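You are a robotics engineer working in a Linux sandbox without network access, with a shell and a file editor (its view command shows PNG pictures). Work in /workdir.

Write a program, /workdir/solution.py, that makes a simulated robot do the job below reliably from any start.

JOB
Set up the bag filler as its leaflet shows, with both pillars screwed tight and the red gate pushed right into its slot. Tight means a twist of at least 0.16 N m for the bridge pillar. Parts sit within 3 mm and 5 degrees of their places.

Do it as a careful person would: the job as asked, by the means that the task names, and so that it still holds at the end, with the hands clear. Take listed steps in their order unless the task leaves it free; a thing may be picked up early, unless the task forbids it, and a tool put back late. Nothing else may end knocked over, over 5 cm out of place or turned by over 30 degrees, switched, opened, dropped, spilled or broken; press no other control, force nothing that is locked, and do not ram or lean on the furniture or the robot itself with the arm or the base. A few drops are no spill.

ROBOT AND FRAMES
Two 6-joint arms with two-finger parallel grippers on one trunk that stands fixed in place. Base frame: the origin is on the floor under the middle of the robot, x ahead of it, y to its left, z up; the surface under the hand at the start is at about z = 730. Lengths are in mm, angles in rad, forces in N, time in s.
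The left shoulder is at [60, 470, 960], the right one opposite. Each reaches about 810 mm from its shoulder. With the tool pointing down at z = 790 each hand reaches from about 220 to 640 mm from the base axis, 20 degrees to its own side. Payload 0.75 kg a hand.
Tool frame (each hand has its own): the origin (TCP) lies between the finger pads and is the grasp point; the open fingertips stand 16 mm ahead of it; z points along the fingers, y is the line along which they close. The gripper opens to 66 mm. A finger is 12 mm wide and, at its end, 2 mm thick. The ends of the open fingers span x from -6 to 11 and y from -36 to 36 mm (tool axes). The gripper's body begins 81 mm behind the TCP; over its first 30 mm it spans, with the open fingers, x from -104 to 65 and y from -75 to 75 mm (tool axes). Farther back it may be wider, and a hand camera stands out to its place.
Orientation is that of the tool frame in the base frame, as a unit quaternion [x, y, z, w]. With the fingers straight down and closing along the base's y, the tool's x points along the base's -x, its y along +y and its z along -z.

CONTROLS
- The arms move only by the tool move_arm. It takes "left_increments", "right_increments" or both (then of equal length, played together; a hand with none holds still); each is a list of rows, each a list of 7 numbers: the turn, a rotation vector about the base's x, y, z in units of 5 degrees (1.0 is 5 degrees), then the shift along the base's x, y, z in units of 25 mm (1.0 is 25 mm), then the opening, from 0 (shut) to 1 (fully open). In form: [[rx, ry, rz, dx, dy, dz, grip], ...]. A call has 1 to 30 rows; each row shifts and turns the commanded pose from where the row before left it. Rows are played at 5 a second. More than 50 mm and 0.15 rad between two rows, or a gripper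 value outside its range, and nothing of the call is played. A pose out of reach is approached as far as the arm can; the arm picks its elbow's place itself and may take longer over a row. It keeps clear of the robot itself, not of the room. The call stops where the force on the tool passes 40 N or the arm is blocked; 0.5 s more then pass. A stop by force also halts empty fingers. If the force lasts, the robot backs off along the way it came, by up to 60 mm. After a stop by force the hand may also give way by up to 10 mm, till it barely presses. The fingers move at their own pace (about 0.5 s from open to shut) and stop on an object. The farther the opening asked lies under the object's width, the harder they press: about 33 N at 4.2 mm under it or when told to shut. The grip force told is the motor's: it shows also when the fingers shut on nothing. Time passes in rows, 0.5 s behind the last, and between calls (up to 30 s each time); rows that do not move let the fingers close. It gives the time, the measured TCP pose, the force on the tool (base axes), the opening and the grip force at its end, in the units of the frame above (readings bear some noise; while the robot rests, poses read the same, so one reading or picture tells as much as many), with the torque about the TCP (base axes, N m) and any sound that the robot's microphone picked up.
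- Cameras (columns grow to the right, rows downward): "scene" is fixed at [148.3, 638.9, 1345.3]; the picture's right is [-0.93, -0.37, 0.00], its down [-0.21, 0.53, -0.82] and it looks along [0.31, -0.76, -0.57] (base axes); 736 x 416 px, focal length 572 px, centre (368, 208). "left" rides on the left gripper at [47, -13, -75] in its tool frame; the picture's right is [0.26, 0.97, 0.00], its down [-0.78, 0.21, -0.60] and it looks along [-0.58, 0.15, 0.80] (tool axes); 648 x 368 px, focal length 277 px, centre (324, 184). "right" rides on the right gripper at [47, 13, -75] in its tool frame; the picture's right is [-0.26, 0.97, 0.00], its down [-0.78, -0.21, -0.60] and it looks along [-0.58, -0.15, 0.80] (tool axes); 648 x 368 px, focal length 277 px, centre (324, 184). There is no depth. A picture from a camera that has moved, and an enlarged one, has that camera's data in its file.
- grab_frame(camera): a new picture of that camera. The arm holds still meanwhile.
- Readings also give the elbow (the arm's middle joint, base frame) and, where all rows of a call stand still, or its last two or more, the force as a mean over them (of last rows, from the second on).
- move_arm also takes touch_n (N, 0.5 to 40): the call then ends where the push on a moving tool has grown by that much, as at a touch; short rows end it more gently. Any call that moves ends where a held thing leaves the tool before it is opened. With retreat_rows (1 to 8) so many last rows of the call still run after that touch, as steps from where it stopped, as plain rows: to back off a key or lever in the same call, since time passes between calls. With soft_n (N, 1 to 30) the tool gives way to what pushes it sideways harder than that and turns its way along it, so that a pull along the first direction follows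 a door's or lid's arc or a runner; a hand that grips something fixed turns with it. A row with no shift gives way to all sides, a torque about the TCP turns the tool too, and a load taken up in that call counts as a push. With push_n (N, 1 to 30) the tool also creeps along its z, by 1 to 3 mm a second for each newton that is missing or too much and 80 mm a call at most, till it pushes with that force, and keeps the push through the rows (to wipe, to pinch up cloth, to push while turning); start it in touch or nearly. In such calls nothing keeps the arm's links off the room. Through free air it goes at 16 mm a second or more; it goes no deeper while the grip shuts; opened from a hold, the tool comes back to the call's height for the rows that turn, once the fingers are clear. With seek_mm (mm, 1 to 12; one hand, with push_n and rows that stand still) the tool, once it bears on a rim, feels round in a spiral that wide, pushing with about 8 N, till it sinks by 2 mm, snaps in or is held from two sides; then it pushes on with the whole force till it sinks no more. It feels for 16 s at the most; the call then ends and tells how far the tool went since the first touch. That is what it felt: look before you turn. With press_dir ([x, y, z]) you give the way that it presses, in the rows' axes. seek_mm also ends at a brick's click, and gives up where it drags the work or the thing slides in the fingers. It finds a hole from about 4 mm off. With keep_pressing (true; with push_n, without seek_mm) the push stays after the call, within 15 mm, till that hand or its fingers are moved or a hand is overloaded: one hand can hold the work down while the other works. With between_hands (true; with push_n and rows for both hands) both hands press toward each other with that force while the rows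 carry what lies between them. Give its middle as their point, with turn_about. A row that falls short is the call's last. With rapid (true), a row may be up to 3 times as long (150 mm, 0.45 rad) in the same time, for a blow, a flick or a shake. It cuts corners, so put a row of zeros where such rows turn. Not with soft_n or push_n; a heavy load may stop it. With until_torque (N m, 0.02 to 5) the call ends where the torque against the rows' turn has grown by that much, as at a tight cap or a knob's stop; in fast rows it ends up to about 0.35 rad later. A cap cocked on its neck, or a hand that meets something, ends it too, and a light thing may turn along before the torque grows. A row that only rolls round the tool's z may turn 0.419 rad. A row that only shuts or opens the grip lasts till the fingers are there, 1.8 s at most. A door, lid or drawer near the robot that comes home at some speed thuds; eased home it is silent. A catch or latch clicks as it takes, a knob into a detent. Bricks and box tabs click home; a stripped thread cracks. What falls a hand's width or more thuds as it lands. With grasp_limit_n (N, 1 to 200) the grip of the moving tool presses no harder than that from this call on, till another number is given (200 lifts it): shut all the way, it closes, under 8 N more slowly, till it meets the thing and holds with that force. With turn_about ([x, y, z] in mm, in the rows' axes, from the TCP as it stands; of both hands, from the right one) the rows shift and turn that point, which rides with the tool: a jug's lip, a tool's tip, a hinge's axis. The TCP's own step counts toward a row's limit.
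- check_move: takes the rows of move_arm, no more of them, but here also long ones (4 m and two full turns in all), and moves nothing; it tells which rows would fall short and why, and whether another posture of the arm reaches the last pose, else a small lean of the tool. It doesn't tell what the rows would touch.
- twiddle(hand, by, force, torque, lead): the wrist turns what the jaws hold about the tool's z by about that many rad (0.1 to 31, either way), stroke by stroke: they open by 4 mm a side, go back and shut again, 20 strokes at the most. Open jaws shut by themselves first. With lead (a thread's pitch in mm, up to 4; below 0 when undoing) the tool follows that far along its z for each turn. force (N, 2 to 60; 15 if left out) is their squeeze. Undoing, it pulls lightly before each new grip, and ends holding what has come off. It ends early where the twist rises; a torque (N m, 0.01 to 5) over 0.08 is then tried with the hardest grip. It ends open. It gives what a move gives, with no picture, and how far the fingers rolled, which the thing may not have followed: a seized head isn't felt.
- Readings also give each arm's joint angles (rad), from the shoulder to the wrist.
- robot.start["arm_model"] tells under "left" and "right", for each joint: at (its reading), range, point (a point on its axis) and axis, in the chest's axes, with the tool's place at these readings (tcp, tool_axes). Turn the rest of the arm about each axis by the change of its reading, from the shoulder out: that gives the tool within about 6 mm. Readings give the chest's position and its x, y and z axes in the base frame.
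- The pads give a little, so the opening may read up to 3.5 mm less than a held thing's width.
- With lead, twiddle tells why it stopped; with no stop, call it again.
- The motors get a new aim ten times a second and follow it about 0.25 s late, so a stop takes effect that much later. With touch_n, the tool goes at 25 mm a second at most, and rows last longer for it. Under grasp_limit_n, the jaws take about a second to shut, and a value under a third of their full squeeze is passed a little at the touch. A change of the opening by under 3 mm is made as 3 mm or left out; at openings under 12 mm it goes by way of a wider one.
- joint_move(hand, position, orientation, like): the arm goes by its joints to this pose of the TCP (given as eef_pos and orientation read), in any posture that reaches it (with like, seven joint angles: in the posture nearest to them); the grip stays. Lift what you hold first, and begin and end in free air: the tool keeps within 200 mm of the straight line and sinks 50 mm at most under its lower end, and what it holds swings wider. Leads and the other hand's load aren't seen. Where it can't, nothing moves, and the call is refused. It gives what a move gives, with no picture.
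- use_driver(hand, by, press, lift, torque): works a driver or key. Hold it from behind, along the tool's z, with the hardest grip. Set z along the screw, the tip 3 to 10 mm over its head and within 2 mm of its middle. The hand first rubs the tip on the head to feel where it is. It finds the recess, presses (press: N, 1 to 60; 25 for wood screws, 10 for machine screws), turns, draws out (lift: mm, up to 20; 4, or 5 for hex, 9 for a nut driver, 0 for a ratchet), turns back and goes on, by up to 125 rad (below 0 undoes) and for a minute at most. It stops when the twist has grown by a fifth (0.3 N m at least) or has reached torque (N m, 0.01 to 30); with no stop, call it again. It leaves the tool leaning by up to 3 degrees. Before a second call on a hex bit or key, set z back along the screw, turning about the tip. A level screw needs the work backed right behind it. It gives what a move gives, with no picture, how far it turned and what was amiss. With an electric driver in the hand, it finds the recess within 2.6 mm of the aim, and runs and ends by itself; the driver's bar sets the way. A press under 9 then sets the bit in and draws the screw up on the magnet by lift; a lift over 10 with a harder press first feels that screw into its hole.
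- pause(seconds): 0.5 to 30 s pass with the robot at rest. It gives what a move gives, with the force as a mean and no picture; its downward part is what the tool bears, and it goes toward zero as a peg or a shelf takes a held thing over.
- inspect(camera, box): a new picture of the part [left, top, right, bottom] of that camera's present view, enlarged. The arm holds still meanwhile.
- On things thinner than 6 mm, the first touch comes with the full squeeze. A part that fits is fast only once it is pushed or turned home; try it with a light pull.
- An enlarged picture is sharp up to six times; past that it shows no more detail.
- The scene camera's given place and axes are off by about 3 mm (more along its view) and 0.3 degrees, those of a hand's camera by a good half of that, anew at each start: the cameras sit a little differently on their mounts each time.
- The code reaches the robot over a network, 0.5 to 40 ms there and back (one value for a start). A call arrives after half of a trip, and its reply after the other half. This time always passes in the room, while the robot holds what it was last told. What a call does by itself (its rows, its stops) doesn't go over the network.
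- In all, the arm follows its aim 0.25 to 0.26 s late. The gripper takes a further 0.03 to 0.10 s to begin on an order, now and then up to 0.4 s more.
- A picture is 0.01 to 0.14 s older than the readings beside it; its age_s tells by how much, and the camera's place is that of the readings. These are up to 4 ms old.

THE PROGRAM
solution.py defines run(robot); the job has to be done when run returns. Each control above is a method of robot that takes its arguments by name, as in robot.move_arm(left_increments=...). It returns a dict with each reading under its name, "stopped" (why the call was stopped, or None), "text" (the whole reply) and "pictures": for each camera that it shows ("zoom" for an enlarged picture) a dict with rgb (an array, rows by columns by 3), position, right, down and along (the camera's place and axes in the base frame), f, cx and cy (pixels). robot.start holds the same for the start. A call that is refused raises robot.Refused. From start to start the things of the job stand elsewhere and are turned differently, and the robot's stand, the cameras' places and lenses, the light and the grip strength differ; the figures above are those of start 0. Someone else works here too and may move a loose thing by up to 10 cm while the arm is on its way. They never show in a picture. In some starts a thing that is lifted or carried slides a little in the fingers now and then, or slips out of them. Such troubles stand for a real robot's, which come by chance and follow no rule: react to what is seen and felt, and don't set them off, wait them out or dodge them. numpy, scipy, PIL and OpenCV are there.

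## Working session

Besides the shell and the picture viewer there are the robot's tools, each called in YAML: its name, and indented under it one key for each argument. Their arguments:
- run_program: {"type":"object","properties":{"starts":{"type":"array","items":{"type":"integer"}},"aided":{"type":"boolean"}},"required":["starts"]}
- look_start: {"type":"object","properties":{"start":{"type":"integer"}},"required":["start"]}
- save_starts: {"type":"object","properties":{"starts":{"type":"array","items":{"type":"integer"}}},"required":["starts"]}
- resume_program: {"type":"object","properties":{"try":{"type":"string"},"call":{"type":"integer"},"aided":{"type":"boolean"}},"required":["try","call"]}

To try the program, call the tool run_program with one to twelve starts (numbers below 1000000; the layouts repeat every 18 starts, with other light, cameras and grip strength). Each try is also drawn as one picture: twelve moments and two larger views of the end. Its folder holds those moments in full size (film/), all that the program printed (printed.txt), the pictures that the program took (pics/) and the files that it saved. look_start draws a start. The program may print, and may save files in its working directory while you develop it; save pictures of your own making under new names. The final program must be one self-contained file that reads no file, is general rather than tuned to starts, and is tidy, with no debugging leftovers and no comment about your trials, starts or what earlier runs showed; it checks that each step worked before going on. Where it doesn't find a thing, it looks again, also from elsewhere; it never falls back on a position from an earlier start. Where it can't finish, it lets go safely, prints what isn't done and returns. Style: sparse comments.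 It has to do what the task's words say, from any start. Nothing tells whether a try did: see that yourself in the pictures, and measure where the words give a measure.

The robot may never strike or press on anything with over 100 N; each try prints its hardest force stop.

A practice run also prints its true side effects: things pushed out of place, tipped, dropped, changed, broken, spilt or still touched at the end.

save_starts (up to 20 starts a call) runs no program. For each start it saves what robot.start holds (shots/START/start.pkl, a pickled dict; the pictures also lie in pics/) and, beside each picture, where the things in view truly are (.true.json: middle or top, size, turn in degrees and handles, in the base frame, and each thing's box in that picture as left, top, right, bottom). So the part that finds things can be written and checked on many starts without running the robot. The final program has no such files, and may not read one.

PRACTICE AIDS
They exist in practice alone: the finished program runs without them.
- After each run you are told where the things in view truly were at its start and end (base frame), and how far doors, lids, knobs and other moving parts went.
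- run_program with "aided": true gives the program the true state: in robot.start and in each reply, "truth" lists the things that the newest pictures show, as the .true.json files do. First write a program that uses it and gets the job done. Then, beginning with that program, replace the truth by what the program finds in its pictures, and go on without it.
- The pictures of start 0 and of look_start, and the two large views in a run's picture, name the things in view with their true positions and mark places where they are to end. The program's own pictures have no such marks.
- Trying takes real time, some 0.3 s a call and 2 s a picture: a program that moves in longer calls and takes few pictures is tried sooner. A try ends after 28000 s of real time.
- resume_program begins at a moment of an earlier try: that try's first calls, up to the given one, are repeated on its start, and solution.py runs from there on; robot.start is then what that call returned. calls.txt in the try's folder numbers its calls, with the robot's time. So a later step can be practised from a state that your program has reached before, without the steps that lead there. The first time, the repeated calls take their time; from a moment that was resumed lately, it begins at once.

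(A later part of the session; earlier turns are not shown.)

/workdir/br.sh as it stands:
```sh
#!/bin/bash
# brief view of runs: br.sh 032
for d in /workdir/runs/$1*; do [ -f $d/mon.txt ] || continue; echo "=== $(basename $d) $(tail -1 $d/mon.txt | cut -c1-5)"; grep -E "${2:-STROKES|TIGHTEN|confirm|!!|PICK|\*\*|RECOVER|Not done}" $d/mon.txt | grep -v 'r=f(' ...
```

```bash
cd /workdir && ./br.sh 057 '!!|RECOVER|Not done|\*\*' 170 | head -100; cat plan.py
```

```text
=== 057_start21  529 
 19 ** lip flipped
 19 ** lip flipped
 19 ** lip flipped
=== 057_start22  659 
 19 ** lip flipped
 19 ** lip flipped
 19 ** lip flipped
 628 !! bring Trouble no arm can carry the cover to its place
 628 RECOVER False
 631 !! bring Trouble no arm can carry the cover to its place
 631 RECOVER False
 634 !! bring Trouble no arm can carry the cover to its place
 634 RECOVER True
 637 !! bring Trouble no arm can carry the cover to its place
 637 RECOVER False
 640 !! bring Trouble no arm can carry the cover to its place
 640 RECOVER False
 643 !! bring Trouble no arm can carry the cover to its place
 643 RECOVER True
 646 !! bring Trouble no arm can carry the cover to its place
 646 RECOVER False
 649 !! bring Trouble no arm can carry the cover to its place
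 649 RECOVER False
 652 !! bring Trouble no arm can carry the cover to its place
 652 !! attempt Trouble no arm can carry the cover to its place
=== 057_start23  752 
 19 ** lip flipped
 19 ** lip flipped
 19 ** lip flipped
=== 057_start24  698 
 19 ** lip flipped
 19 ** lip flipped
 19 ** lip flipped
=== 057_start25  548 
 19 ** lip flipped
 19 ** lip flipped
 19 ** lip flipped
=== 057_start26 1134 
 19 ** lip flipped
 19 ** lip flipped
 19 ** lip flipped
 622 !! put Trouble the bridge does not go in
 622 RECOVER False
 698 !! put Trouble the bridge does not go in
 698 RECOVER False
 785 !! put Trouble the bridge does not go in
 785 RECOVER True
 807 !! watch Trouble the bridge has moved
 807 RECOVER False
=== 057_start27  687 
 19 ** lip flipped
 19 ** lip flipped
 430 ** stopped stopped in row 6 (right hand): the held thing left the tool; the commanded pose is now the measured one sound None
 430 !! travel Trouble the right arm was stopped: stopped in row 6 (right hand): the held thing left the tool; the commanded pose is now the measured one
 430 RECOVER False
 440 ** lip flipped
 440 ** lip flipped
 440 ** lip flipped
 530 !! watch Trouble the gate is no longer where it was
 530 RECOVER False
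=== 057_start28  777 
 19 ** lip flipped
 19 ** lip flipped
=== 057_start29  746 
 19 ** lip flipped
 19 ** lip flipped
 19 ** lip flipped
 445 !! watch Trouble the cup is no longer where it was
 445 RECOVER False
=== 057_start30  573 
 19 ** lip flipped
=== 057_start31  629 
 19 ** lip flipped
 19 ** lip flipped
 464 !! watch Trouble the gate is no longer where it was
 464 RECOVER False
=== 057_start33  735 
 19 ** lip flipped
 19 ** lip flipped
 19 ** lip flipped
from arm import *
from collections import namedtuple
from functools import lru_cache

PAD = np.array([2.0, 0.0, 8.0])
LIFT = 45.0
Grip = namedtuple("Grip", "point heading width opening")
Stage = namedtuple("Stage", "cost arm grip tool pick place")
GRIPS = dict(pillar=[Grip((0, 0, 62), 0, 24, 44)],
             cup=[Grip((0, 0, 28), 0, 51, 66)] + [Grip((0, side * 24.4, 31), 0, 2, 16) for side in (-1, 1)],
             bridge=[Grip((0, 0, 34), side * np.pi / 2, 46, 64) for side in (-1, 1)],
             gate=[Grip((-33.4, 0, 16), 0, 24, 42)],
             hopper=[Grip((0, side * 40.5, 62), 0, 3, 20) for side in (-1, 1)], cover=[Grip((0, 0, 22.5), 0, 23, 44)])
HAND = [Box(None, (-33, -76, -108), (33, 76, -79)), Box(None, (-12, -76, -79), (18, 76, -71)), Box(None, (33, -28, -100), (66, 28, -70)),
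        Box(None, (-112, -28, -150), (-33, 28, -92)), Box(None, (-42, -35, -235), (42, 35, -108))]


def grid(lo, hi, step):
    axes = [np.linspace(a, b, int((b - a) / step) + 2) for a, b in zip(lo, hi)]
    return np.stack(np.meshgrid(*axes), -1).reshape(-1, len(axes))


@lru_cache(None)
def hand_points(opening):
    points = [P[box.distance(P) > -.1] for box, step in zip(HAND, (11, 9, 11, 16, 24)) for P in [grid(box.lo, box.hi, step)]]
    for z in np.r_[np.arange(-80, -10, 10), np.arange(-14, 17, 6)]:
        lo = np.interp(z, (-62, -44, 0, 16), (-33, -28, -7, -6)), 0
        hi = np.interp(z, (-52, -44, 16), (31, 23, 11)), np.interp(z, (-66, -44, -18, 16), (27, 22, 17, 3))
        P = np.insert(grid(lo, hi, 12), 2, z, axis=1) + EY * opening / 2
        points += [P, P * [1, -1, 1]]
    return np.vstack(points)


@lru_cache(None)
def part_points(name):
    P = grid((-46, -86, 0), (46, 86, 100), 5)
    return P[np.abs(Thing(name, SHAPES[name], np.eye(4)).distance(P)) < 1.8][::2]


def clearance(P, things):
    P = P[P[:, 2] < BOARD_TOP + 290]
    best = 50.0
    for thing in things:
        near = P if thing.name not in LEVELS else P[np.linalg.norm(P - thing.T[:3, 3] - EZ * 35, axis=1) < 125 + best]
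        if len(near):
            best = min(best, thing.distance(near).min())
    return best


def tool_on(grip, tilt):
    """The tool's pose in the frame of the part that it grips."""
    return pose(grip.point, aim(grip.heading, tilt)) @ pose(-PAD)


def raised(T, by):
    return pose(EZ * by) @ T


def strain(arm, T):
    """How awkward a pose, and the way straight up from it, is for an arm; inf if out of reach."""
    T = nudge(T, -arm.offset)
    stretch = np.linalg.norm(raised(T, LIFT)[:3, 3] - T[:3, 2] * arm.hand - arm.shoulder)
    q = arm.joints(T) if stretch < REACH else None
    if q is None or q[4] < .4 or (q < arm.limits[:, 0] + .2).any() or (q > arm.limits[:, 1] - .2).any():
        return np.inf
    return (max(stretch - 545, 0) / 30) ** 2 + .5 * q[3] ** 2 + .15 * q[5] ** 2


def crowding(T, opening, things):
    room = min(clearance(apply(raised(T, by), hand_points(opening)), things) for by in (0, LIFT * .6))
    return (max(11 - room, 0) / 5) ** 2 if room > 3.5 else np.inf


def best_turn(arm, T, thing, grip, tool, things, bound):
    """The easiest way for an arm to be at a part; round ones can be taken from any side."""
    options = [T @ flat(0, 0, 0, a) for a in (np.radians(np.arange(0, 360, 12)) if thing.round else [0])]
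    best = bound, None
    for cost, k in sorted((strain(arm, option @ tool), k) for k, option in enumerate(options)):
        if cost >= best[0]:
            break
        cost += crowding(options[k] @ tool, grip.opening, things)
        if cost < best[0]:
            best = cost, options[k]
    return best


def plan_stage(arms, thing, start, end, things, bound=14.0):
    """The best arm and grip to carry a part from one pose to another without letting go."""
    best = Stage(bound, *[None] * 5)
    for tilt in np.radians(np.arange(0, 43, 6)):
        lean = (tilt / .42) ** 2
        for arm in arms:
            for grip in GRIPS[thing.name]:
                tool = tool_on(grip, tilt)
                first, place = best_turn(arm, end, thing, grip, tool, things, best.cost - lean)
                if place is not None:
                    second, pick = best_turn(arm, start, thing, grip, tool, things, best.cost - lean - first)
                    if pick is not None:
                        best = Stage(lean + first + second, arm, grip, tool, pick, place)
    return best if best.arm else None


def free_spots(thing, board, things):
    """Poses in which a part can be set down on the board."""
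    if thing.name == "bridge":
        return [board.T @ flat(-75, 0, 2)]
    if thing.name == "hopper":
        return [board.T @ flat(90, -190, 8)]
    outline_ = part_points(thing.name)[::3] * [1, 1, 0] + EZ * 19
    spots = [board.T @ flat(x, y, 0) for x, y in grid((-115, -225), (115, 225), 20)]
    return [T for T in spots if clearance(apply(T, outline_), things) > 18.5]


def plan_move(arms, thing, end, board, things):
    """One stage, or two with the part set down between them."""
    direct = plan_stage(arms, thing, thing.T, end, things)
    best = (direct.cost, [direct]) if direct else (24.0, None)
    if best[0] > 5:
        spots = sorted(free_spots(thing, board, things),
                       key=lambda T: max(np.linalg.norm((T[:3, 3] - arm.shoulder)[:2]) for arm in arms))
        tried = []
        for spot in spots:
            if len(tried) < 8 and all(np.linalg.norm(spot[:3, 3] - other) > 35 for other in tried):
                tried.append(spot[:3, 3])
                second = plan_stage(arms, thing, spot, end, things, best[0] - 4)
                first = second and plan_stage(arms, thing, thing.T, spot, things, best[0] - 4 - second.cost)
                if first:
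                    best = first.cost + second.cost + 4, [first, second]
    return best


def plan_strokes(arms, seat, things):
    """The arm, the lean and the range of headings with which to screw a pillar down."""
    grip, best = GRIPS["pillar"][0], (np.inf,)
    for tilt in np.radians(np.arange(0, 43, 4)):
        tool = tool_on(grip, tilt)
        for arm in arms:
            outward = np.arctan2(*(seat[:3, 3] - arm.shoulder)[1::-1]) - yaw_of(seat)
            headings = outward + np.radians(np.arange(85, -86, -10))
            poses = [seat @ flat(0, 0, 0, a) @ tool for a in headings]
            if (tilt / .3) ** 2 >= best[0]:
                continue
            costs = [strain(arm, T) for T in poses]
            costs = [c + crowding(T, 40, things) if c < np.inf else c for c, T in zip(costs, poses)]
            for i in range(len(poses)):
                for j in range(i + 4, len(poses)):
                    sweep = headings[i] - headings[j]
                    cost = (tilt / .3) ** 2 + max(costs[i:j + 1]) + 4 / sweep + sweep * np.sin(tilt)
                    if cost < best[0]:
                        best = cost, arm, tool, headings[i], sweep
    if len(best) == 1:
        raise Trouble("no arm can turn the pillar")
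    return best[1:]


def in_reach(arm, T, reach=REACH - 6):
    """The pose, drawn in toward the shoulder if it has to be."""
    w = T[:3, 3] - arm.offset[:3] - rot(-arm.offset[3:]) @ T[:3, 2] * arm.hand - arm.shoulder
    spare = np.sqrt(max(reach ** 2 - w[2] ** 2, 1)) / np.hypot(*w[:2]) - 1
    return pose(w * [1, 1, 0] * min(spare, 0)) @ T


def plan_route(arm, goal, things):
    """Joint angles up, across and down to a pose, as low as leaves room."""
    start = arm.pose
    points = hand_points(int(arm.width))
    if arm.held:
        points = np.vstack([points, apply(arm.hold, part_points(arm.held.name))])
    ends = [(T[:3, 3], clearance(apply(T, points), things)) for T in (start, goal)]
    best = -np.inf, None
    for z in min(start[2, 3], goal[2, 3]) + np.arange(0, 300, 25):
        corners = [start] + [in_reach(arm, raised(T, z - T[2, 3])) if z > T[2, 3] + 1 else T for T in (start, goal)] + [goal]
        qs, poses = [], []
        for k, (A, B) in enumerate(zip(corners, corners[1:])):
            if k == 1:
                qa, qb = arm.joints_for(A), arm.joints_for(B)
                n = int(max(np.linalg.norm(A[:3, 3] - B[:3, 3]) / 22, np.abs(qb - qa).max() / .11)) + 1
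                leg = [qa + (qb - qa) * (1 - np.cos(np.pi * (i + 1) / (n + 1))) / (1 - np.cos(np.pi * n / (n + 1))) for i in range(n)]
            else:
                leg = [arm.joints_for(T) for T in between(A, B, 16)] if A is not B else []
            qs += leg
        poses = [nudge(arm.forward(q), arm.error(q)) for q in qs]
        spare = min(clearance(apply(T, points), things)
                    - min(18, *(room - 2 + .1 * np.linalg.norm(T[:3, 3] - at) for at, room in ends)) for T in poses)
        if spare > best[0] + .5:
            best = spare, qs
        if spare >= 0:
            break
    if best[0] < -10:
        raise Trouble("the %s arm has no free way" % arm.side)
    return best[1]
```

```bash
cd /workdir && cat mon.py; cat arm.py
```

```text
"""Development monitor: wraps the job's methods to log what they do."""
import sys,time,traceback,functools
from dev import *
import job as J, vis as V, arm as A, plan as P
from job import *
from geo import draw,savem
def deg(d): return np.r_[d[:3],np.degrees(d[3:])]
LOG=open('mon.txt','w'); S=dict(n=0,depth=0,robot=None)
def log(*a):
    print('%4d'%(S['robot'].n if S['robot'] else 0),' '*S['depth']+' '.join(('%.2f'%x if isinstance(x,(float,np.floating)) else str(x)) for x in a),file=LOG,flush=True)
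def wrap(obj,name,after=None,before=None):
    f=getattr(obj,name)
    @functools.wraps(f)
    def g(*a,**k):
        st=before(*a,**k) if before else None
        S['depth']+=1
        try: r=f(*a,**k)
        except Exception as e:
            if not hasattr(e,'told'): e.told=1; log('!!',name,type(e).__name__,e)
            raise
        finally: S['depth']-=1
        if after: after(st,r,*a,**k)
        return r
    setattr(obj,name,g)
def truth(job,names=None):
    r=job.robot.grab_frame(camera='scene'); tr=r.get('truth')
    if tr is None: return
    tr=tr['things'] if isinstance(tr,dict) else tr
    log('TRUTH',' | '.join('%s %s y%d t%d z%d'%(t['name'].split()[-1],[int(c) for c in t['centre'][:2]],t['yaw']+90,t['tilt'],t['foot_top_z'][0]) for t in tr if (names is None or t['name'].split()[-1] in names) and 'leaflet' not in t['name']))
fits=[]
wrap(J,'fit_camera',lambda st,r,*a,**k: fits.append('cam %.2f/%d'%r[2:]))
wrap(J,'fit_thing',lambda st,r,*a,**k: fits.append('%s %.2f/%d'%(a[1].name,*r)))
def take():
    s=' '.join(fits[-10:]); fits.clear(); return s
def look_b(job,arm,*a,**k): fits.clear(); return arm.pose,arm.hold,job.base.T
def look_a(st,r,job,arm,*a,**k):
    S['n']+=1; cv2.imwrite('o%03d.jpg'%S['n'],draw(r[0],r[1],job.things())[...,::-1])
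    pickle.dump(dict(rgb=r[0].rgb.astype(np.uint8),f=r[0].f,centre=r[0].centre,blocked=np.packbits(r[0].blocked),cam=r[1],mount=arm.mount,hold=arm.hold,first=arm.first_hold,held=arm.held and arm.held.name,width=arm.width,things=[(t.name,t.T) for t in job.things()]),open('l%03d.pkl'%S['n'],'wb'))
    for p,c in S.pop('side',[]): cv2.imwrite('s%03d.jpg'%S['n'],draw(p,c,job.things())[...,::-1])
    if arm.held is job.gate and job.bridge in job.mounted: log('NOSE',nose(job),'true',tnose(job.robot.last.get('truth',[])))
    log('look',S['n'],arm.side[0],arm.pose[:3,3].round(1),'surp',deg(gap(arm.pose,st[0])),'base',deg(gap(job.base.T,st[2]))[[0,1,5]],take(),*(['hold',deg(gap(arm.hold@pose(apply(inv(arm.first_hold),PAD)),arm.first_hold@pose(apply(inv(arm.first_hold),PAD))))] if arm.held else []))
wrap(Job,'look',look_a,look_b)
wrap(Job,'watch',lambda st,r,job,arm,part,*a,**k: log('watch',part.name,part.T[:3,3],'moved',deg(gap(part.T,st)),take()),lambda job,arm,part,*a,**k: part.T)
wrap(Job,'spot',lambda st,r,job,views,part,*a,**k: log('spot',part.name,None if part.T is None else (part.T[:3,3],round(np.degrees(yaw_of(part.T)))),take()))
wrap(Job,'find_board',lambda st,r,job: log('board',job.board.T[:3,3],np.degrees(yaw_of(job.board.T)),take()))
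wrap(Arm,'settle',lambda st,r,arm,*a,**k: log('settle',S['robot'].n-st,deg(r)),lambda *a,**k:S['robot'].n)
wrap(Arm,'set_grip',lambda st,r,arm,w,**k: log('grip',w,arm.width,arm.squeeze,'shift',deg(gap(arm.pose,st))),lambda arm,*a,**k:arm.pose)
def play_a(st,r,arm,*a,**k):
    if r['stopped'] or r.get('sound'): log('** stopped',r['stopped'],'sound',r.get('sound'))
wrap(Arm,'play',play_a)
wrap(Job,'lower',lambda st,r,job,arm,at,a,*c,**k: log('lower',S['robot'].n-st,'to',a,'reached',r,'off',deg(gap(arm.pose,at(r))),'F',arm.force),lambda *a,**k:S['robot'].n)
tws=[]
wrap(Job,'twist',lambda st,r,job,arm: tws.append(r))
wrap(Job,'tighten',lambda st,r,job,arm,*a: (log('TIGHTEN',r,np.array(tws)),tws.clear()))
wrap(Job,'pillar_height',lambda st,r,*a: log('height',r))
def conf_a(st,r,job,arm,part,seat,*a,**k): log('confirm',part.name,deg(gap(part.T,job.base.T@seat)),take()); truth(job,('base',part.name))
wrap(Job,'confirm',conf_a)
def stg(s): return '%s t%d w%d az%d>%d to %s cost %.1f'%(s.arm.side,round(np.degrees(np.arccos(np.clip(-s.tool[2,2],-1,1)))),s.grip.width,np.degrees(yaw_of(s.pick)+s.grip.heading),np.degrees(yaw_of(s.place)+s.grip.heading),s.place[:3,3].round(),s.cost)
def grasp_a(st,r,job,part,stages): job.busy.first_hold=job.busy.hold
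wrap(Job,'grasp',grasp_a,lambda job,part,s: log('PICK',part.name,len(s),stg(s[0])))
Arm.first_hold=None
def rec_b(job,afresh): log('RECOVER',afresh); truth(job)
wrap(Job,'recover',None,rec_b)
wrap(Job,'notice_moves',lambda st,r,*a: log('others',take()))
def side_a(st,r,job,part): S['side']=r; fits.append('SIDE%d'%len(r))
wrap(Job,'side_views',side_a)
def tnose(tr):
    g=[t for t in tr if 'gate' in t['name']]; b=[t for t in tr if t['name']=='filler base']
    if not g or not b: return None
    g=g[0]; b=b[0]
    G=pose(g['centre'],rot(EZ*np.radians(g['yaw']+90))@rot(EY*np.radians(g['tilt'])))@pose((.5,0,-12))
    return np.r_[apply(inv(flat(*b['centre'][:2],821,np.radians(b['yaw']+90)))@G,NOSE)-MOUTH,g['tilt'],g['yaw']-b['yaw']].round(1)
def nose(job):
    G=inv(job.bridge.T)@job.gate.T; return np.r_[apply(G,NOSE)-MOUTH,np.degrees(rotvec(G[:3,:3]))].round(1)
wrap(Job,'lip_misplaced',lambda st,r,*a: r and log('** lip flipped'))
def carry_on(robot,folder,n):
    try:
        job=restore(robot,folder,n)
        for step in job.steps()[len(job.mounted)+1:]: job.attempt(*step[1:])
        print('all done')
    except: log(traceback.format_exc())
    class R: robot=S['robot']
    truth(R); log('END')
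for n in('mount','set_pillar','slide_gate','prepare','finish','lift','travel','bring','enter_slot'): wrap(Job,n)
def att_a(st,r,job,*a,**k): save(job)
wrap(Job,'attempt',att_a)
wrap(J,'plan_strokes',lambda st,r,*a: log('STROKES',r[0].side,round(np.degrees(np.arccos(np.clip(-r[1][2,2],-1,1)))),np.degrees(r[2]),np.degrees(r[3])))
for n in('put','release','screw','survey'): wrap(Job,n,None,lambda *a,n=n,**k: log(n.upper()))
def zoom(job,arm,at,name,w=160):
    cam=arm.pose@arm.mount; C=apply(inv(cam),at); u,v=C[:2]/C[2]*277+[324,184]; h=w*368//648
    box=[int(np.clip(u-w/2,0,648-w)),int(np.clip(v-h/2,0,368-h))]; box+=[box[0]+w,box[1]+h]
    z=arm.picture(box); cv2.imwrite(name+'.png',z.rgb.astype(np.uint8)[...,::-1]); cv2.imwrite(name+'o.png',draw(z,cam,job.things())[...,::-1])
    pickle.dump((z,cam,[(t.name,t.T) for t in job.things()]),open(name+'.pkl','wb'))
def start(robot,n=0):
    S['robot']=Log(robot); S['robot'].n=n; return S['robot']
def save(job):
    r=job.robot; job.robot=None
    for a in job.arms: a.robot=None
    pickle.dump(job,open('state_%d.pkl'%r.n,'wb')); log('STATE',r.n)
    job.robot=r
    for a in job.arms: a.robot=r
def restore(robot,folder,n):
    job=pickle.load(open('/workdir/runs/%s/state_%d.pkl'%(folder,n),'rb')); job.robot=start(robot,n)
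    for a in job.arms:
        a.robot=job.robot; a.going=getattr(a,'going',np.zeros(6))
        if not hasattr(a,'lens'): a.lens=Picture(load('/workdir/runs/%s/log.pkl'%folder)[0][2]['pictures'][a.side])
    for t in [job.board,job.base,*job.parts]: t.shape=SHAPES[t.name]; t.last=getattr(t,'last',None)
    job.blind=getattr(job,'blind',0); job.hold_seen=False; job.stages=getattr(job,'stages',[])
    return job
class Replay(Log):
    def __init__(s,robot,folder,upto):
        s.old=load('/workdir/runs/%s/log.pkl'%folder)[:upto+1]; s.r=robot; s.start=s.old[0][2]; s.Refused=robot.Refused if robot else Exception
        s.f=open('log.pkl','wb'); s.n=0; s.put('start',{},s.start)
    def __getattr__(s,name):
        def f(**k):
            s.n+=1
            if s.n<len(s.old):
                assert s.old[s.n][0]==name,(s.n,name,s.old[s.n][0])
                k,r=s.old[s.n][1:]
            else: r=getattr(s.r,name)(**k)
            s.put(name,k,r); return r
        return f
def replay(robot,folder,n):
    S['robot']=Replay(robot,folder,n); return S['robot']
def yaws(job):
    tr=job.robot.grab_frame(camera='scene')['truth']
    return [(t['name'].split()[-1],[int(c) for c in t['centre'][:2]],int(t['yaw']+90)) for t in tr if 'base' in t['name'] or ('pillar' in t['name'] and t['foot_top_z'][0]>750)]
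wrap(Job,'draw_out',lambda st,r,job,arm: log('DRAWN',S['robot'].n-st,nose(job),'true',tnose(job.robot.last['truth'])),lambda *a:S['robot'].n)
wrap(Job,'push_gate',lambda st,r,job,arm: log('PUSHED',S['robot'].n-st,'depth',job.gate_depth()),lambda *a:S['robot'].n)
def gate_trials(job,errors):
    seat = job.mounted[job.bridge] @ pose(MOUTH - NOSE + EX * SLOT_DEPTH)
    for a in sorted(job.arms,key=lambda a:a is not job.busy): job.travel(a,job.home(a))
    hd=pose(GRIPS['gate'][0].point); seat=seat@hd@pose(R=rot(EY*DIP*1.3))@inv(hd); arm=job.bring(job.gate,seat); save(job); gh=job.gate_hand
    for side,roll,z,x in errors:
        def hand(arm,depth,lift=0.):
            E=pose(NOSE+EY*side*arm.sign+EX*x+EZ*z,rot(np.radians([roll*arm.sign,0,0])))@pose(-NOSE)
            return gh(arm,depth,lift)@arm.hold@E@inv(arm.hold)
        job.gate_hand=hand
        try:
            job.enter_slot(arm); del job.gate_hand
            job.push_gate(arm)
            log('RESULT',side,roll,z,x,'depth',job.gate_depth(),'true',tnose(job.robot.last['truth']))
            job.draw_out(arm)
        except Trouble as e: log('RESULT',side,roll,z,x,e); job.__dict__.pop('gate_hand',0)
        job.back_off(arm)
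        if not arm.held: break
        job.look(arm)
        job.set_aside(arm); arm=job.bring(job.gate,seat)
    job.attempt(job.slide_gate,tries=3)
from vis import *
from scipy.linalg import block_diag

DOWN = np.diag([-1.0, 1.0, -1.0])
FULL_OPEN, EMPTY, REACH = 66.0, .25, 592.0
RIPPLE = np.repeat([.25, .0012], 3)


def aim(azimuth, tilt, roll=0.0):
    """Fingers leaning out from straight down toward an azimuth; the camera rides on the low side."""
    return rot(EZ * azimuth) @ rot(-EY * tilt) @ DOWN @ rot(EZ * roll)


def between(A, B, mm=20.0, rad=.1, about=(0, 0, 0)):
    """Poses from A (left out) to B, along which the given point of the tool goes straight."""
    A, B = A @ pose(about), B @ pose(about)
    d = gap(B, A)
    n = int(max(np.linalg.norm(d[:3]) / mm, np.linalg.norm(d[3:]) / rad)) + 1
    return [nudge(A, d * (k + 1) / n) @ pose(-np.asarray(about, float)) for k in range(n)]


class Trouble(Exception):
    pass


class Arm:
    """One arm, steered by the pose its hand truly has, which its own camera teaches it."""

    def __init__(self, robot, side):
        self.robot, self.side = robot, side
        self.sign = 1 if side == "left" else -1
        start, model = robot.start, robot.start["arm_model"][side]
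        points = np.array(model["point"])
        self.shoulder = points[1] + start["chest position"]
        self.upper, self.fore = np.linalg.norm(points[3] - points[1]), np.linalg.norm(points[5] - points[3])
        self.hand = np.linalg.norm(model["tcp"] - points[5])
        self.crook = np.arcsin(np.hypot(*(points[3] - points[1])[:2]) / self.upper) * np.sign(
            (points[3] - points[1])[:2] @ (points[5] - points[1])[:2]) - model["at"][1]
        self.mirror = np.array([-self.sign, 1, 1, -self.sign, 1, -self.sign])
        self.limits = np.array(model["range"])[[0, 1, 3, 4, 5, 6]]
        self.read(start)
        self.lens = Picture(start["pictures"][side])
        self.mount = inv(self.told) @ self.lens.told
        self.calibrated = False
        self.bias, self.way, self.going, self.calls = np.zeros(6), np.zeros(6), np.zeros(6), 0
        self.order = self.forward(self.q + self.friction(self.q)[0])
        self.grip = min(self.width / FULL_OPEN, 1.0)
        self.sights, self.trend, self.ripples, self.epoch = [], None, None, 0
        self.offset = np.zeros(6)
        self.held = self.hold = self.gripped = None

    def chain(self, q):
        R0 = rot(EZ * q[0])
        R1 = R0 @ rot(EY * (q[1] + q[2]))
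        R2 = R1 @ rot(EZ * q[3])
        R = R2 @ rot(EY * q[4]) @ rot(EZ * q[5])
        elbow = self.shoulder + R0 @ rot(EY * (q[1] + self.crook))[:, 2] * self.upper
        wrist = elbow + R1[:, 2] * self.fore
        axes = np.array([EZ, R0[:, 1], R0[:, 1], R1[:, 2], R2[:, 1], R[:, 2]])
        return pose(wrist + R[:, 2] * self.hand, R), axes, np.array([self.shoulder] * 2 + [elbow] + [wrist] * 3)

    def forward(self, q):
        return self.chain(q)[0]

    def jacobian(self, q):
        T, axes, points = self.chain(q)
        return np.vstack([np.cross(axes, T[:3, 3] - points).T, axes.T])

    def joints(self, T, reach=605.0):
        """Joint angles with the elbow up and the wrist bent down, or None."""
        w = T[:3, 3] - T[:3, 2] * self.hand - self.shoulder
        d = np.linalg.norm(w)
        if not 200 < d < reach:
            return None
        d = min(d, self.upper + self.fore - .05)
        lift = np.arctan2(np.hypot(*w[:2]), w[2]) - np.arccos((self.upper ** 2 + d * d - self.fore ** 2) / (2 * self.upper * d))
        bend = np.pi - np.arccos((self.upper ** 2 + self.fore ** 2 - d * d) / (2 * self.upper * self.fore))
        waist = np.arctan2(w[1], w[0])
        M = (rot(EZ * waist) @ rot(EY * (lift + bend))).T @ T[:3, :3]
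        return np.array([waist, lift - self.crook, bend + self.crook,
                         np.arctan2(M[1, 2], M[0, 2]), np.arccos(np.clip(M[2, 2], -1, 1)), np.arctan2(M[2, 1], -M[2, 0])])

    def friction(self, q):
        """By how much each joint hangs behind its order, and the dead band around that."""
        out = self.upper * np.sin(q[1] + self.crook) + self.fore * np.sin(q[1] + q[2])
        return np.array([0, -.041 * out, -7, 0, 0, 0]) / 1e3, np.array([1.8, .029 * out, 6.5, 2.8, 2.8, 2.5]) / 1e3

    def read(self, reply):
        self.told = pose(reply[self.side + "_eef_pos"], Rotation.from_quat(reply[self.side + "_orientation"]).as_matrix())
        q = self.joints(self.told)
        self.q = np.array(reply[self.side + "_joint angles"])[[0, 1, 3, 4, 5, 6]] * self.mirror if q is None else q
        self.width, self.squeeze = reply[self.side + "_grip_width"], reply[self.side + "_gripper_force"]
        self.force, self.moment = np.array(reply[self.side + "_force"]), np.array(reply[self.side + "_moment"])

    def traits(self, q):
        T, J = self.forward(q), self.jacobian(q)
        own = np.kron(np.eye(2), T[:3, :3])
        swivel = np.r_[np.cross(EZ, T[:3, 3] - EX * 450), EZ]
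        return np.c_[J * .02, own * [1, 1, 1, .03, .03, .03], np.diag([6, 6, 3, .003, .003, .003]), swivel * .015,
                     (J * J[2] / 500)[:, 1:5] * .01]

    def nearness(self, q, epoch):
        qs, epochs = (np.array([s[k] for s in self.sights]) for k in ("q", "epoch"))
        return np.exp(-(((qs - q) / [.3, .3, .4, .6, .6, 1]) ** 2).sum(1) / 2) * (1 + 2 * (epochs == epoch))

    def learn(self, true, information):
        """Takes in the pose that the hand was seen to have."""
        noise = np.linalg.inv(information + np.diag([1e-3] * 3 + [10.0] * 3)) + np.diag([.12] * 3 + [.0006] * 3) ** 2
        sight = dict(q=self.q, epoch=self.epoch, traits=self.traits(self.q), error=gap(true, self.told), noise=noise)
        self.sights = self.sights[:4] + self.sights[4:][-55:] + [sight]
        F = np.vstack([s["traits"] for s in self.sights])
        K = F @ F.T + np.kron([self.nearness(s["q"], s["epoch"]) for s in self.sights], np.diag(RIPPLE ** 2))
        weights = np.linalg.solve(K + block_diag(*(s["noise"] for s in self.sights)), np.concatenate([s["error"] for s in self.sights]))
        self.trend, self.ripples = F.T @ weights, weights.reshape(-1, 6) * RIPPLE ** 2
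        self.offset = np.mean([s["error"] for s in self.sights], axis=0)

    def error(self, q):
        """How far the hand truly is from where these joint angles put it."""
        return self.traits(q) @ self.trend + self.nearness(q, self.epoch) @ self.ripples if self.sights else np.zeros(6)

    @property
    def pose(self):
        return nudge(self.told, self.error(self.q))

    @property
    def slipped(self):
        return self.held is not None and self.width < max(self.gripped - 3, EMPTY)

    def joints_for(self, T):
        q = self.joints(T, 604) if self.joints(T, 604) is not None else self.q
        for _ in range(2):
            q = self.joints(nudge(T, -self.error(q)), 604)
            if q is None:
                raise Trouble("a pose is out of the %s arm's reach" % self.side)
        return q

    def play(self, orders, grips=None, **options):
        """Sends the arm through these ordered poses."""
        grips = [self.grip] * len(orders) if grips is None else grips
        rows, last = [], self.order
        for T, grip in zip(orders, grips):
            for step in between(last, T, 48, .145):
                d = gap(step, last)
                rows.append((step, [*(d[3:] / np.radians(5)), *(d[:3] / 25), grip]))
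                last = step
        for k in range(0, len(rows), 30):
            part = rows[k:k + 30]
            reply = self.robot.move_arm(**{self.side + "_increments": [[float(v) for v in r[1]] for r in part]}, **options)
            self.read(reply)
            self.calls, self.going = self.calls + 1, np.zeros(6)
            self.order, self.grip = part[-1][0], part[-1][1][6]
            if reply["stopped"]:
                self.order, self.way = self.told, np.zeros(6)
                break
        return reply

    def order_for(self, q, way):
        hang, band = self.friction(q)
        return self.forward(q + hang + self.bias + way * band)

    def trace(self, qs, start=None):
        """Orders that lead each joint along its angles, with the dead band taken up ahead of it."""
        last = self.q if start is None else start
        orders = []
        for q in qs:
            way = np.clip(self.way + (q - last) / .001, -1, 1)
            if not orders and np.abs(way - self.way)[1:3].max() > .7:
                orders.append(self.order_for(last, way * .8))
            orders.append(self.order_for(q, way))
            self.way, last = way, q
        return orders

    def follow(self, path, free=True, **options):
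        return self.run([self.joints_for(T) for T in path], free, **options)

    def run(self, qs, free=True, **options):
        before = self.q
        reply = self.play(self.trace(qs), **options)
        if free and not reply["stopped"]:
            moved = (np.abs(self.q - before) > .003) & (np.abs(self.way) > .9)
            self.bias += np.where(moved, .5 * np.clip(qs[-1] - self.q, -.02, .02), 0)
        return reply

    def miss(self, T, point):
        return gap(T @ pose(point), self.pose @ pose(point))

    def jacobian_at(self, point):
        J = self.jacobian(self.q)
        J[:3] += np.cross(J[3:].T, self.told[:3, :3] @ point).T
        return J

    def trim(self, miss, point):
        """A joint step that takes up a small miss of a point of the tool and leaves the sticky elbow alone."""
        scale = np.array([1, 1, 1, 50, 50, 70])
        A = self.jacobian_at(point) * scale[:, None]
        return np.linalg.solve(A.T @ A + np.diag([350, 400, 1e5, 40, 40, 20]) ** 2, A.T @ (miss * scale))

    def step(self, dq, learn=True):
        """Orders the joints on by dq, and takes up the dead band of those that are not yet under way."""
        hang, band = self.friction(self.q)
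        before, ordered = self.q, self.joints(self.order, 700)
        way = np.sign(dq) * (np.abs(dq) > [.0008, .002, .002, .0008, .0008, .0008])
        slack = np.clip((self.q + hang + self.bias + way * band * .8 - ordered) * way, 0, 2 * band) * (way != self.going)
        reply = self.play([self.forward(ordered + dq + way * slack)])
        if not reply["stopped"]:
            self.way = np.where(way, way, self.way)
            self.going = np.sign(self.q - before) * (np.abs(self.q - before) > .001)
            moved = learn & ((self.q - before) * way > .003)
            self.bias += np.where(moved, .3 * (self.joints(self.order, 700) - self.q - hang - self.bias - way * band), 0)
        return reply

    def lead(self, A, B, frame, point, steer, may_rise=False):
        """A step from A to B, outward, that takes up the given shares of the miss in a frame's x, y, z, roll and yaw.
        The shoulder and the elbow jerk when they turn round, so they keep their way."""
        axes = np.kron(np.eye(2), frame[:3, :3].T)[[0, 1, 2, 3, 5]] * np.c_[[.3, 1, 1, 50, 40]]
        J, ahead = self.jacobian_at(point), gap(B @ pose(point), A @ pose(point))
        bend = np.clip(np.linalg.solve(J, ahead)[2], -.04, 0)
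        wanted = axes @ (ahead - J[:, 2] * bend) + axes @ self.miss(A, point) * steer
        for free in ([0, 1, 3, 4, 5], [0, 3, 4, 5]):
            dq = np.eye(6)[2] * bend
            dq[free] = np.linalg.lstsq(axes @ J[:, free], wanted, rcond=None)[0]
            if dq[1] >= 0 or may_rise:
                return self.step(dq, learn=False)

    def settle(self, T, point, mm=.6, rad=.014, tall=3.0, tries=9):
        """Small corrections till a point of the tool is over its place; gives the miss."""
        for k in range(tries + 1):
            miss = self.miss(T, point)
            rough = abs(miss[2]) > tall or np.linalg.norm(miss[3:]) > rad or np.hypot(*miss[:2]) > 3
            if k == tries or not (rough or np.hypot(*miss[:2]) > mm):
                return miss
            self.step(.8 * (self.joints_for(T) - self.q if rough else self.trim(miss * [1, 1, 0, 1, 1, 1], point)))

    def relax(self):
        """Takes the strain out of the joints without moving them."""
        self.way = np.zeros(6)
        self.play([self.order_for(self.q, self.way)])

    def go(self, T, mm=20.0, rad=.1):
        return self.follow(between(self.pose, T, mm, rad))

    def set_grip(self, width, **options):
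        self.epoch += 1
        return self.play([self.order], [float(np.clip(width / FULL_OPEN, 0, 1))], **options)

    def sync(self):
        """Makes the robot's ordered pose known again. In free air only."""
        quat = Rotation.from_matrix(self.order[:3, :3]).as_quat()
        like = np.insert(self.q * self.mirror, 2, 0)
        self.read(self.robot.joint_move(hand=self.side, position=self.order[:3, 3].tolist(), orientation=quat.tolist(), like=like.tolist()))
        self.bias, self.calls = np.zeros(6), 0

    def picture(self, box=None):
        data = (self.robot.grab_frame(camera=self.side)["pictures"][self.side] if box is None
                else self.robot.inspect(camera=self.side, box=box)["pictures"]["zoom"])
        pic = Picture(data)
        if not self.calibrated:
            mount = fit_mount(pic, self.mount, self.width)
            if mount is not None:
                self.mount, self.calibrated = mount, True
        mask_fingers(pic, self.mount, self.width)
        return pic
```

```bash
cd /workdir && ls runs/057_start22/*.pkl | grep state; grep -n -E "^ *(6[0-3][0-9]|59[0-9]) " runs/057_start22/mon.txt | sed 's/  */ /g' | cut -c1-210 | tail -32; echo; grep -E "^ *(4[0-4][0-9]) " runs/057_start27/mon.txt | sed 's/  */ /g' | cut -c1-250
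```

```text
runs/057_start22/state_19.pkl
runs/057_start22/state_222.pkl
runs/057_start22/state_426.pkl
runs/057_start22/state_468.pkl
runs/057_start22/state_507.pkl
runs/057_start22/state_587.pkl
runs/057_start22/state_6.pkl
runs/057_start22/state_628.pkl
380: 596 watch hopper [ 539.35 -189.46 746.98] moved [-0.55 -0.39 0.25 0. -0. -0. ] hopper 0.95/193
381: 600 settle 4 [ 0.34 0.64 0.35 0.08 -0.11 0.25]
382: 601 grip 0 2.10 30.40 shift [ 0.63 1.25 1.41 0.44 -0.33 -0.04]
383: 603 look 100 r [ 513.5 -157.4 853.3] surp [ 0.46 0.37 -0.52 -0. -0.05 0.08] base [ 0.05 0.05 -0.01] hopper 0.90/146 hopper 0.92/149 hopper 0.89/144 hopper 0.52/84 hopper 0.15/23 cam 0.90/393 base 0.89/313 
384: 603 PUT
385: 608 look 101 r [470.5 13.5 952.9] surp [-0.28 0.68 0.17 -0.07 -0.02 0.11] base [-0.04 -0.29 -0.01] hopper 0.81/128 hopper 0.80/127 hopper 0.82/131 hopper 0.24/34 hopper 0.20/32 cam 0.88/206 base 0.81/96 ho
386: 609 settle 0 [ 0.63 0.92 2.34 0.21 -0.1 -0.04]
387: 611 lower 2 to 20 reached 19.82 off [ 0.07 -0.5 0.21 -0.08 0.34 0.02] F [1.1 1.4 2.4]
388: 612 look 102 r [470.7 11.4 937.3] surp [-0.01 0.16 -0.03 -0.05 -0.05 -0.01] base [-0.03 -0.04 0.01] hopper 0.90/142 hopper 0.91/143 hopper 0.91/145 hopper 0.26/35 hopper 0.26/40 cam 0.89/225 base 0.87/130 
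389: 622 lower 10 to -6 reached -0.63 off [ 0.85 1.56 0.04 0.28 -0.02 -0.29] F [ 4.6 3.2 11.7]
390: 623 look 103 r [471.3 13.2 916.9] surp [-0.22 0.01 0.21 0.01 0.02 -0. ] base [ 0.15 -0.06 0.04] hopper 0.95/141 hopper 0.95/141 hopper 0.97/136 hopper 0.29/39 hopper 0.29/45 cam 0.91/211 base 0.86/115 hold
391: 623 RELEASE
392: 625 grip 20 20.00 0.00 shift [-0.17 1.04 2.92 0.09 -0.3 0.1 ]
393: 627 look 104 r [471.5 12.2 958.2] surp [-0.2 -0.2 -0.27 -0.1 0.04 0.02] base [0. 0. 0.] cam 0.93/136 base 0.96/23
394: 627 confirm hopper [ 1.01 0.42 0.62 0.06 0.03 -0. ] hopper 0.99/166 hopper 0.99/167 hopper 0.99/168
395: 628 TRUTH hopper [509, 0] y34 t0 z847 | base [508, 0] y0 t0 z739
396: 628 STATE 628
397: 628 !! bring Trouble no arm can carry the cover to its place
398: 628 RECOVER False
399: 629 TRUTH cup [508, -1] y-32 t0 z755 | bridge [504, 0] y0 t0 z821 | gate [490, -1] y0 t0 z842 | hopper [509, 0] y34 t0 z847 | cover [378, -180] y193 t0 z739 | pillar [508, 68] y-30 t0 z755 | pillar [508, -
400: 631 SURVEY
401: 631 !! bring Trouble no arm can carry the cover to its place
402: 631 RECOVER False
403: 632 TRUTH cup [508, -1] y-32 t0 z755 | bridge [504, 0] y0 t0 z821 | gate [490, -1] y0 t0 z842 | hopper [509, 0] y34 t0 z847 | cover [378, -180] y193 t0 z739 | pillar [508, 68] y-30 t0 z755 | pillar [508, -
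404: 634 SURVEY
405: 634 !! bring Trouble no arm can carry the cover to its place
406: 634 RECOVER True
407: 635 TRUTH cup [508, -1] y-32 t0 z755 | bridge [504, 0] y0 t0 z821 | gate [490, -1] y0 t0 z842 | hopper [509, 0] y34 t0 z847 | cover [378, -180] y193 t0 z739 | pillar [508, 68] y-30 t0 z755 | pillar [508, -
408: 637 SURVEY
409: 637 !! bring Trouble no arm can carry the cover to its place
410: 637 RECOVER False
411: 638 TRUTH cup [508, -1] y-32 t0 z755 | bridge [504, 0] y0 t0 z821 | gate [490, -1] y0 t0 z842 | hopper [509, 0] y34 t0 z847 | cover [378, -180] y193 t0 z739 | pillar [508, 68] y-30 t0 z755 | pillar [508, -

 402 lower 3 to 15 reached 14.37 off [ 0.62 1.21 0.09 0.17 0.12 -0.08] F [-4.9 -5.2 2.4]
 403 look 70 r [448.9 -78.8 809.2] surp [ 0.05 -0.01 -0.32 -0. -0.03 -0.01] base [-0.01 0.06 0.02] cup 0.94/122 cup 0.94/122 cup 0.89/116 cup 0.85/112 cup 0.37/64 cam 0.83/202 base 0.86/164 hold [ 1.39 0.15 2. 0.95 -2.29 0.14]
 412 lower 9 to -6 reached -0.87 off [ 1.31 0.98 -0.02 0.02 -0.08 -0.3 ] F [-5.5 -6. 12.4]
 413 look 71 r [449.5 -78.8 794.1] surp [ 0.01 0.09 0.05 0.02 -0. -0. ] base [-0.01 -0.14 0.03] cup 0.92/121 cup 0.90/119 cup 0.89/118 cup 0.84/111 cup 0.44/75 cam 0.82/178 base 0.86/153 hold [ 1.75 0.42 1.59 1.29 -1.79 0.26]
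 413 RELEASE
 415 grip 16 15.60 0.10 shift [-0.06 0.32 0.05 -0.11 0.1 0.36]
 417 look 72 r [450.1 -78.1 834.2] surp [-0.12 0.28 -0.39 0.01 0.03 0.04] base [ 0.01 0.02 -0.03] cam 0.89/215 base 0.89/170
 417 confirm cup [ 0. 0.67 0.74 -0.03 -0.03 -0. ] cup 0.95/140 cup 0.96/141 cup 0.96/141
 418 TRUTH cup [460, -99] y-40 t0 z755 | base [460, -100] y1 t0 z739
 418 STATE 418
 418 PICK bridge 1 right t6 w46 az89>90 to [465. -97. 821.] cost 0.3
 421 look 73 r [ 329.7 -107. 893.8] surp [ 0.28 0.31 0.01 0.03 -0.04 0.02] base [-0.04 -0.02 0.03] cam 0.79/234 base 0.78/188
 421 watch bridge [330.45 -96.89 741.54] moved [-0.09 1.01 0.63 0.22 0.57 -0.01] bridge 0.94/167
 421 others bridge 0.94/167
 422 grip 64 64.40 0.10 shift [-2.05 -0.09 -0.49 -0.1 -0.08 0.06]
 424 look 74 r [331.1 -96. 831.9] surp [-0.18 -0.15 0.68 0. -0.01 0.08] base [-0.05 0. 0.01] cam 0.77/209 base 0.71/153
 424 watch bridge [330.52 -97.02 741.14] moved [ 0.07 -0.13 -0.4 -0.3 -0.11 0.01] bridge 0.91/250
 424 settle 0 [-0.43 0.22 -3.61 -0.2 -0.02 -0.08]
 426 look 75 r [330.8 -95.7 783.2] surp [ 0.08 -0.18 -0.51 0.03 -0.01 0.03] base [ 0.23 0.08 -0.05] cam 0.80/115 base 0.55/37 base 0.55/37 base 0.55/37
 426 watch bridge [330.35 -97.22 741.33] moved [-0.17 -0.2 0.19 0.09 -0.02 0.03] bridge 0.89/307
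 426 settle 0 [-0.27 -0.37 0.33 -0.25 -0.16 -0.12]
 427 grip 0 45.60 32.80 shift [-0.13 0.01 -0.44 -0.02 -0.15 -0.23]
 429 look 76 r [330.3 -96.9 814.3] surp [-0.09 0.28 -0.13 -0.07 0.02 0.03] base [ 0.08 -0.06 0.01] bridge 0.86/260 bridge 0.86/260 bridge 0.86/260 bridge 0.86/260 bridge 0.29/82 cam 0.77/150 base 0.69/122 base 0.69/122 base 0.69/122 hold [-0.2 -0.08 
 429 PUT
 430 ** stopped stopped in row 6 (right hand): the held thing left the tool; the commanded pose is now the measured one sound None
 430 !! travel Trouble the right arm was stopped: stopped in row 6 (right hand): the held thing left the tool; the commanded pose is now the measured one
 430 RECOVER False
 431 TRUTH cup [460, -99] y-40 t0 z755 | bridge [302, -104] y-15 t0 z741 | gate [356, 128] y0 t0 z751 | hopper [490, -290] y0 t0 z747 | cover [364, -270] y184 t0 z739 | pillar [459, -32] y-11 t0 z755 | pillar [461, -168] y-74 t0 z755 | board [400, -1
 433 grip 16.00 16.00 0.10 shift [ 0.48 -0.24 1.1 -0.04 -0.09 -0.19]
 434 SURVEY
 436 look 77 r [347.8 -96.4 993.5] surp [-0.19 0.01 -0.06 0.02 0.06 -0.02] base [ 0.06 -0.15 0.05] cam 0.82/189 base 0.76/89
 438 look 78 r [296.5 -37.4 994.9] surp [ 0.26 -0.34 0.09 -0.12 -0.11 -0. ] base [0. 0. 0.] cam 0.84/195 base 0.96/27
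 440 look 79 r [ 295.5 -156.5 994.7] surp [ 0.12 0.24 0.16 -0.03 -0.04 0.06] base [0. 0. 0.] cam 0.86/173 base 0.95/18
 440 ** lip flipped
 440 ** lip flipped
 440 ** lip flipped
 440 spot bridge (array([ 312.13, -103.55, 740.36]), -15) bridge 0.94/471 bridge 0.84/426 bridge 0.94/474 bridge 0.41/202 bridge 0.38/189 bridge 0.94/474 bridge 0.40/208 bridge 0.28/149 bridge 0.17/63 bridge 0.16/78
 440 PICK bridge 1 right t6 w46 az74>90 to [466. -97. 821.] cost 0.2
 443 look 80 r [ 305.2 -116.6 884.9] surp [ 0.09 -0.15 -0.18 -0.01 0.01 0.04] base [-0.09 -0.01 0.04] cam 0.84/230 base 0.78/143
 443 watch bridge [ 311.87 -103.54 741.34] moved [-0.26 0.01 0.97 0.21 0.64 0.09] bridge 0.93/167
 443 others bridge 0.93/167
 444 grip 64 64.00 0.10 shift [-0.77 -0.87 -1.46 -0.18 0.45 -0.43]
 446 look 81 r [ 311.6 -103.8 829.5] surp [ 0.02 -0.58 0.4 -0.03 -0.02 0.11] base [-0.14 -0.08 0.01] cam 0.86/254 base 0.77/98
 446 watch bridge [ 311.89 -103.71 740.81] moved [ 0.02 -0.16 -0.53 0.02 0.08 0.05] bridge 0.88/244
 446 settle 0 [ 0.68 1.26 -1.57 0.03 -0.07 0.09]
 448 look 82 r [ 312.2 -102. 782.6] surp [-0.07 -0.09 -0.48 0. 0.03 -0.02] base [0.34 0. 0.05] cam 0.84/180 base 0.76/48
 448 watch bridge [ 311.78 -103.9 741.35] moved [-0.12 -0.19 0.54 0.02 -0.15 0.02] bridge 0.92/318
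 448 settle 0 [-0.18 -0.73 0.93 -0.11 -0.12 0.28]
 449 grip 0 45.60 33.00 shift [ 0. -0.04 -0.69 0.01 -0. 0.2 ]
```

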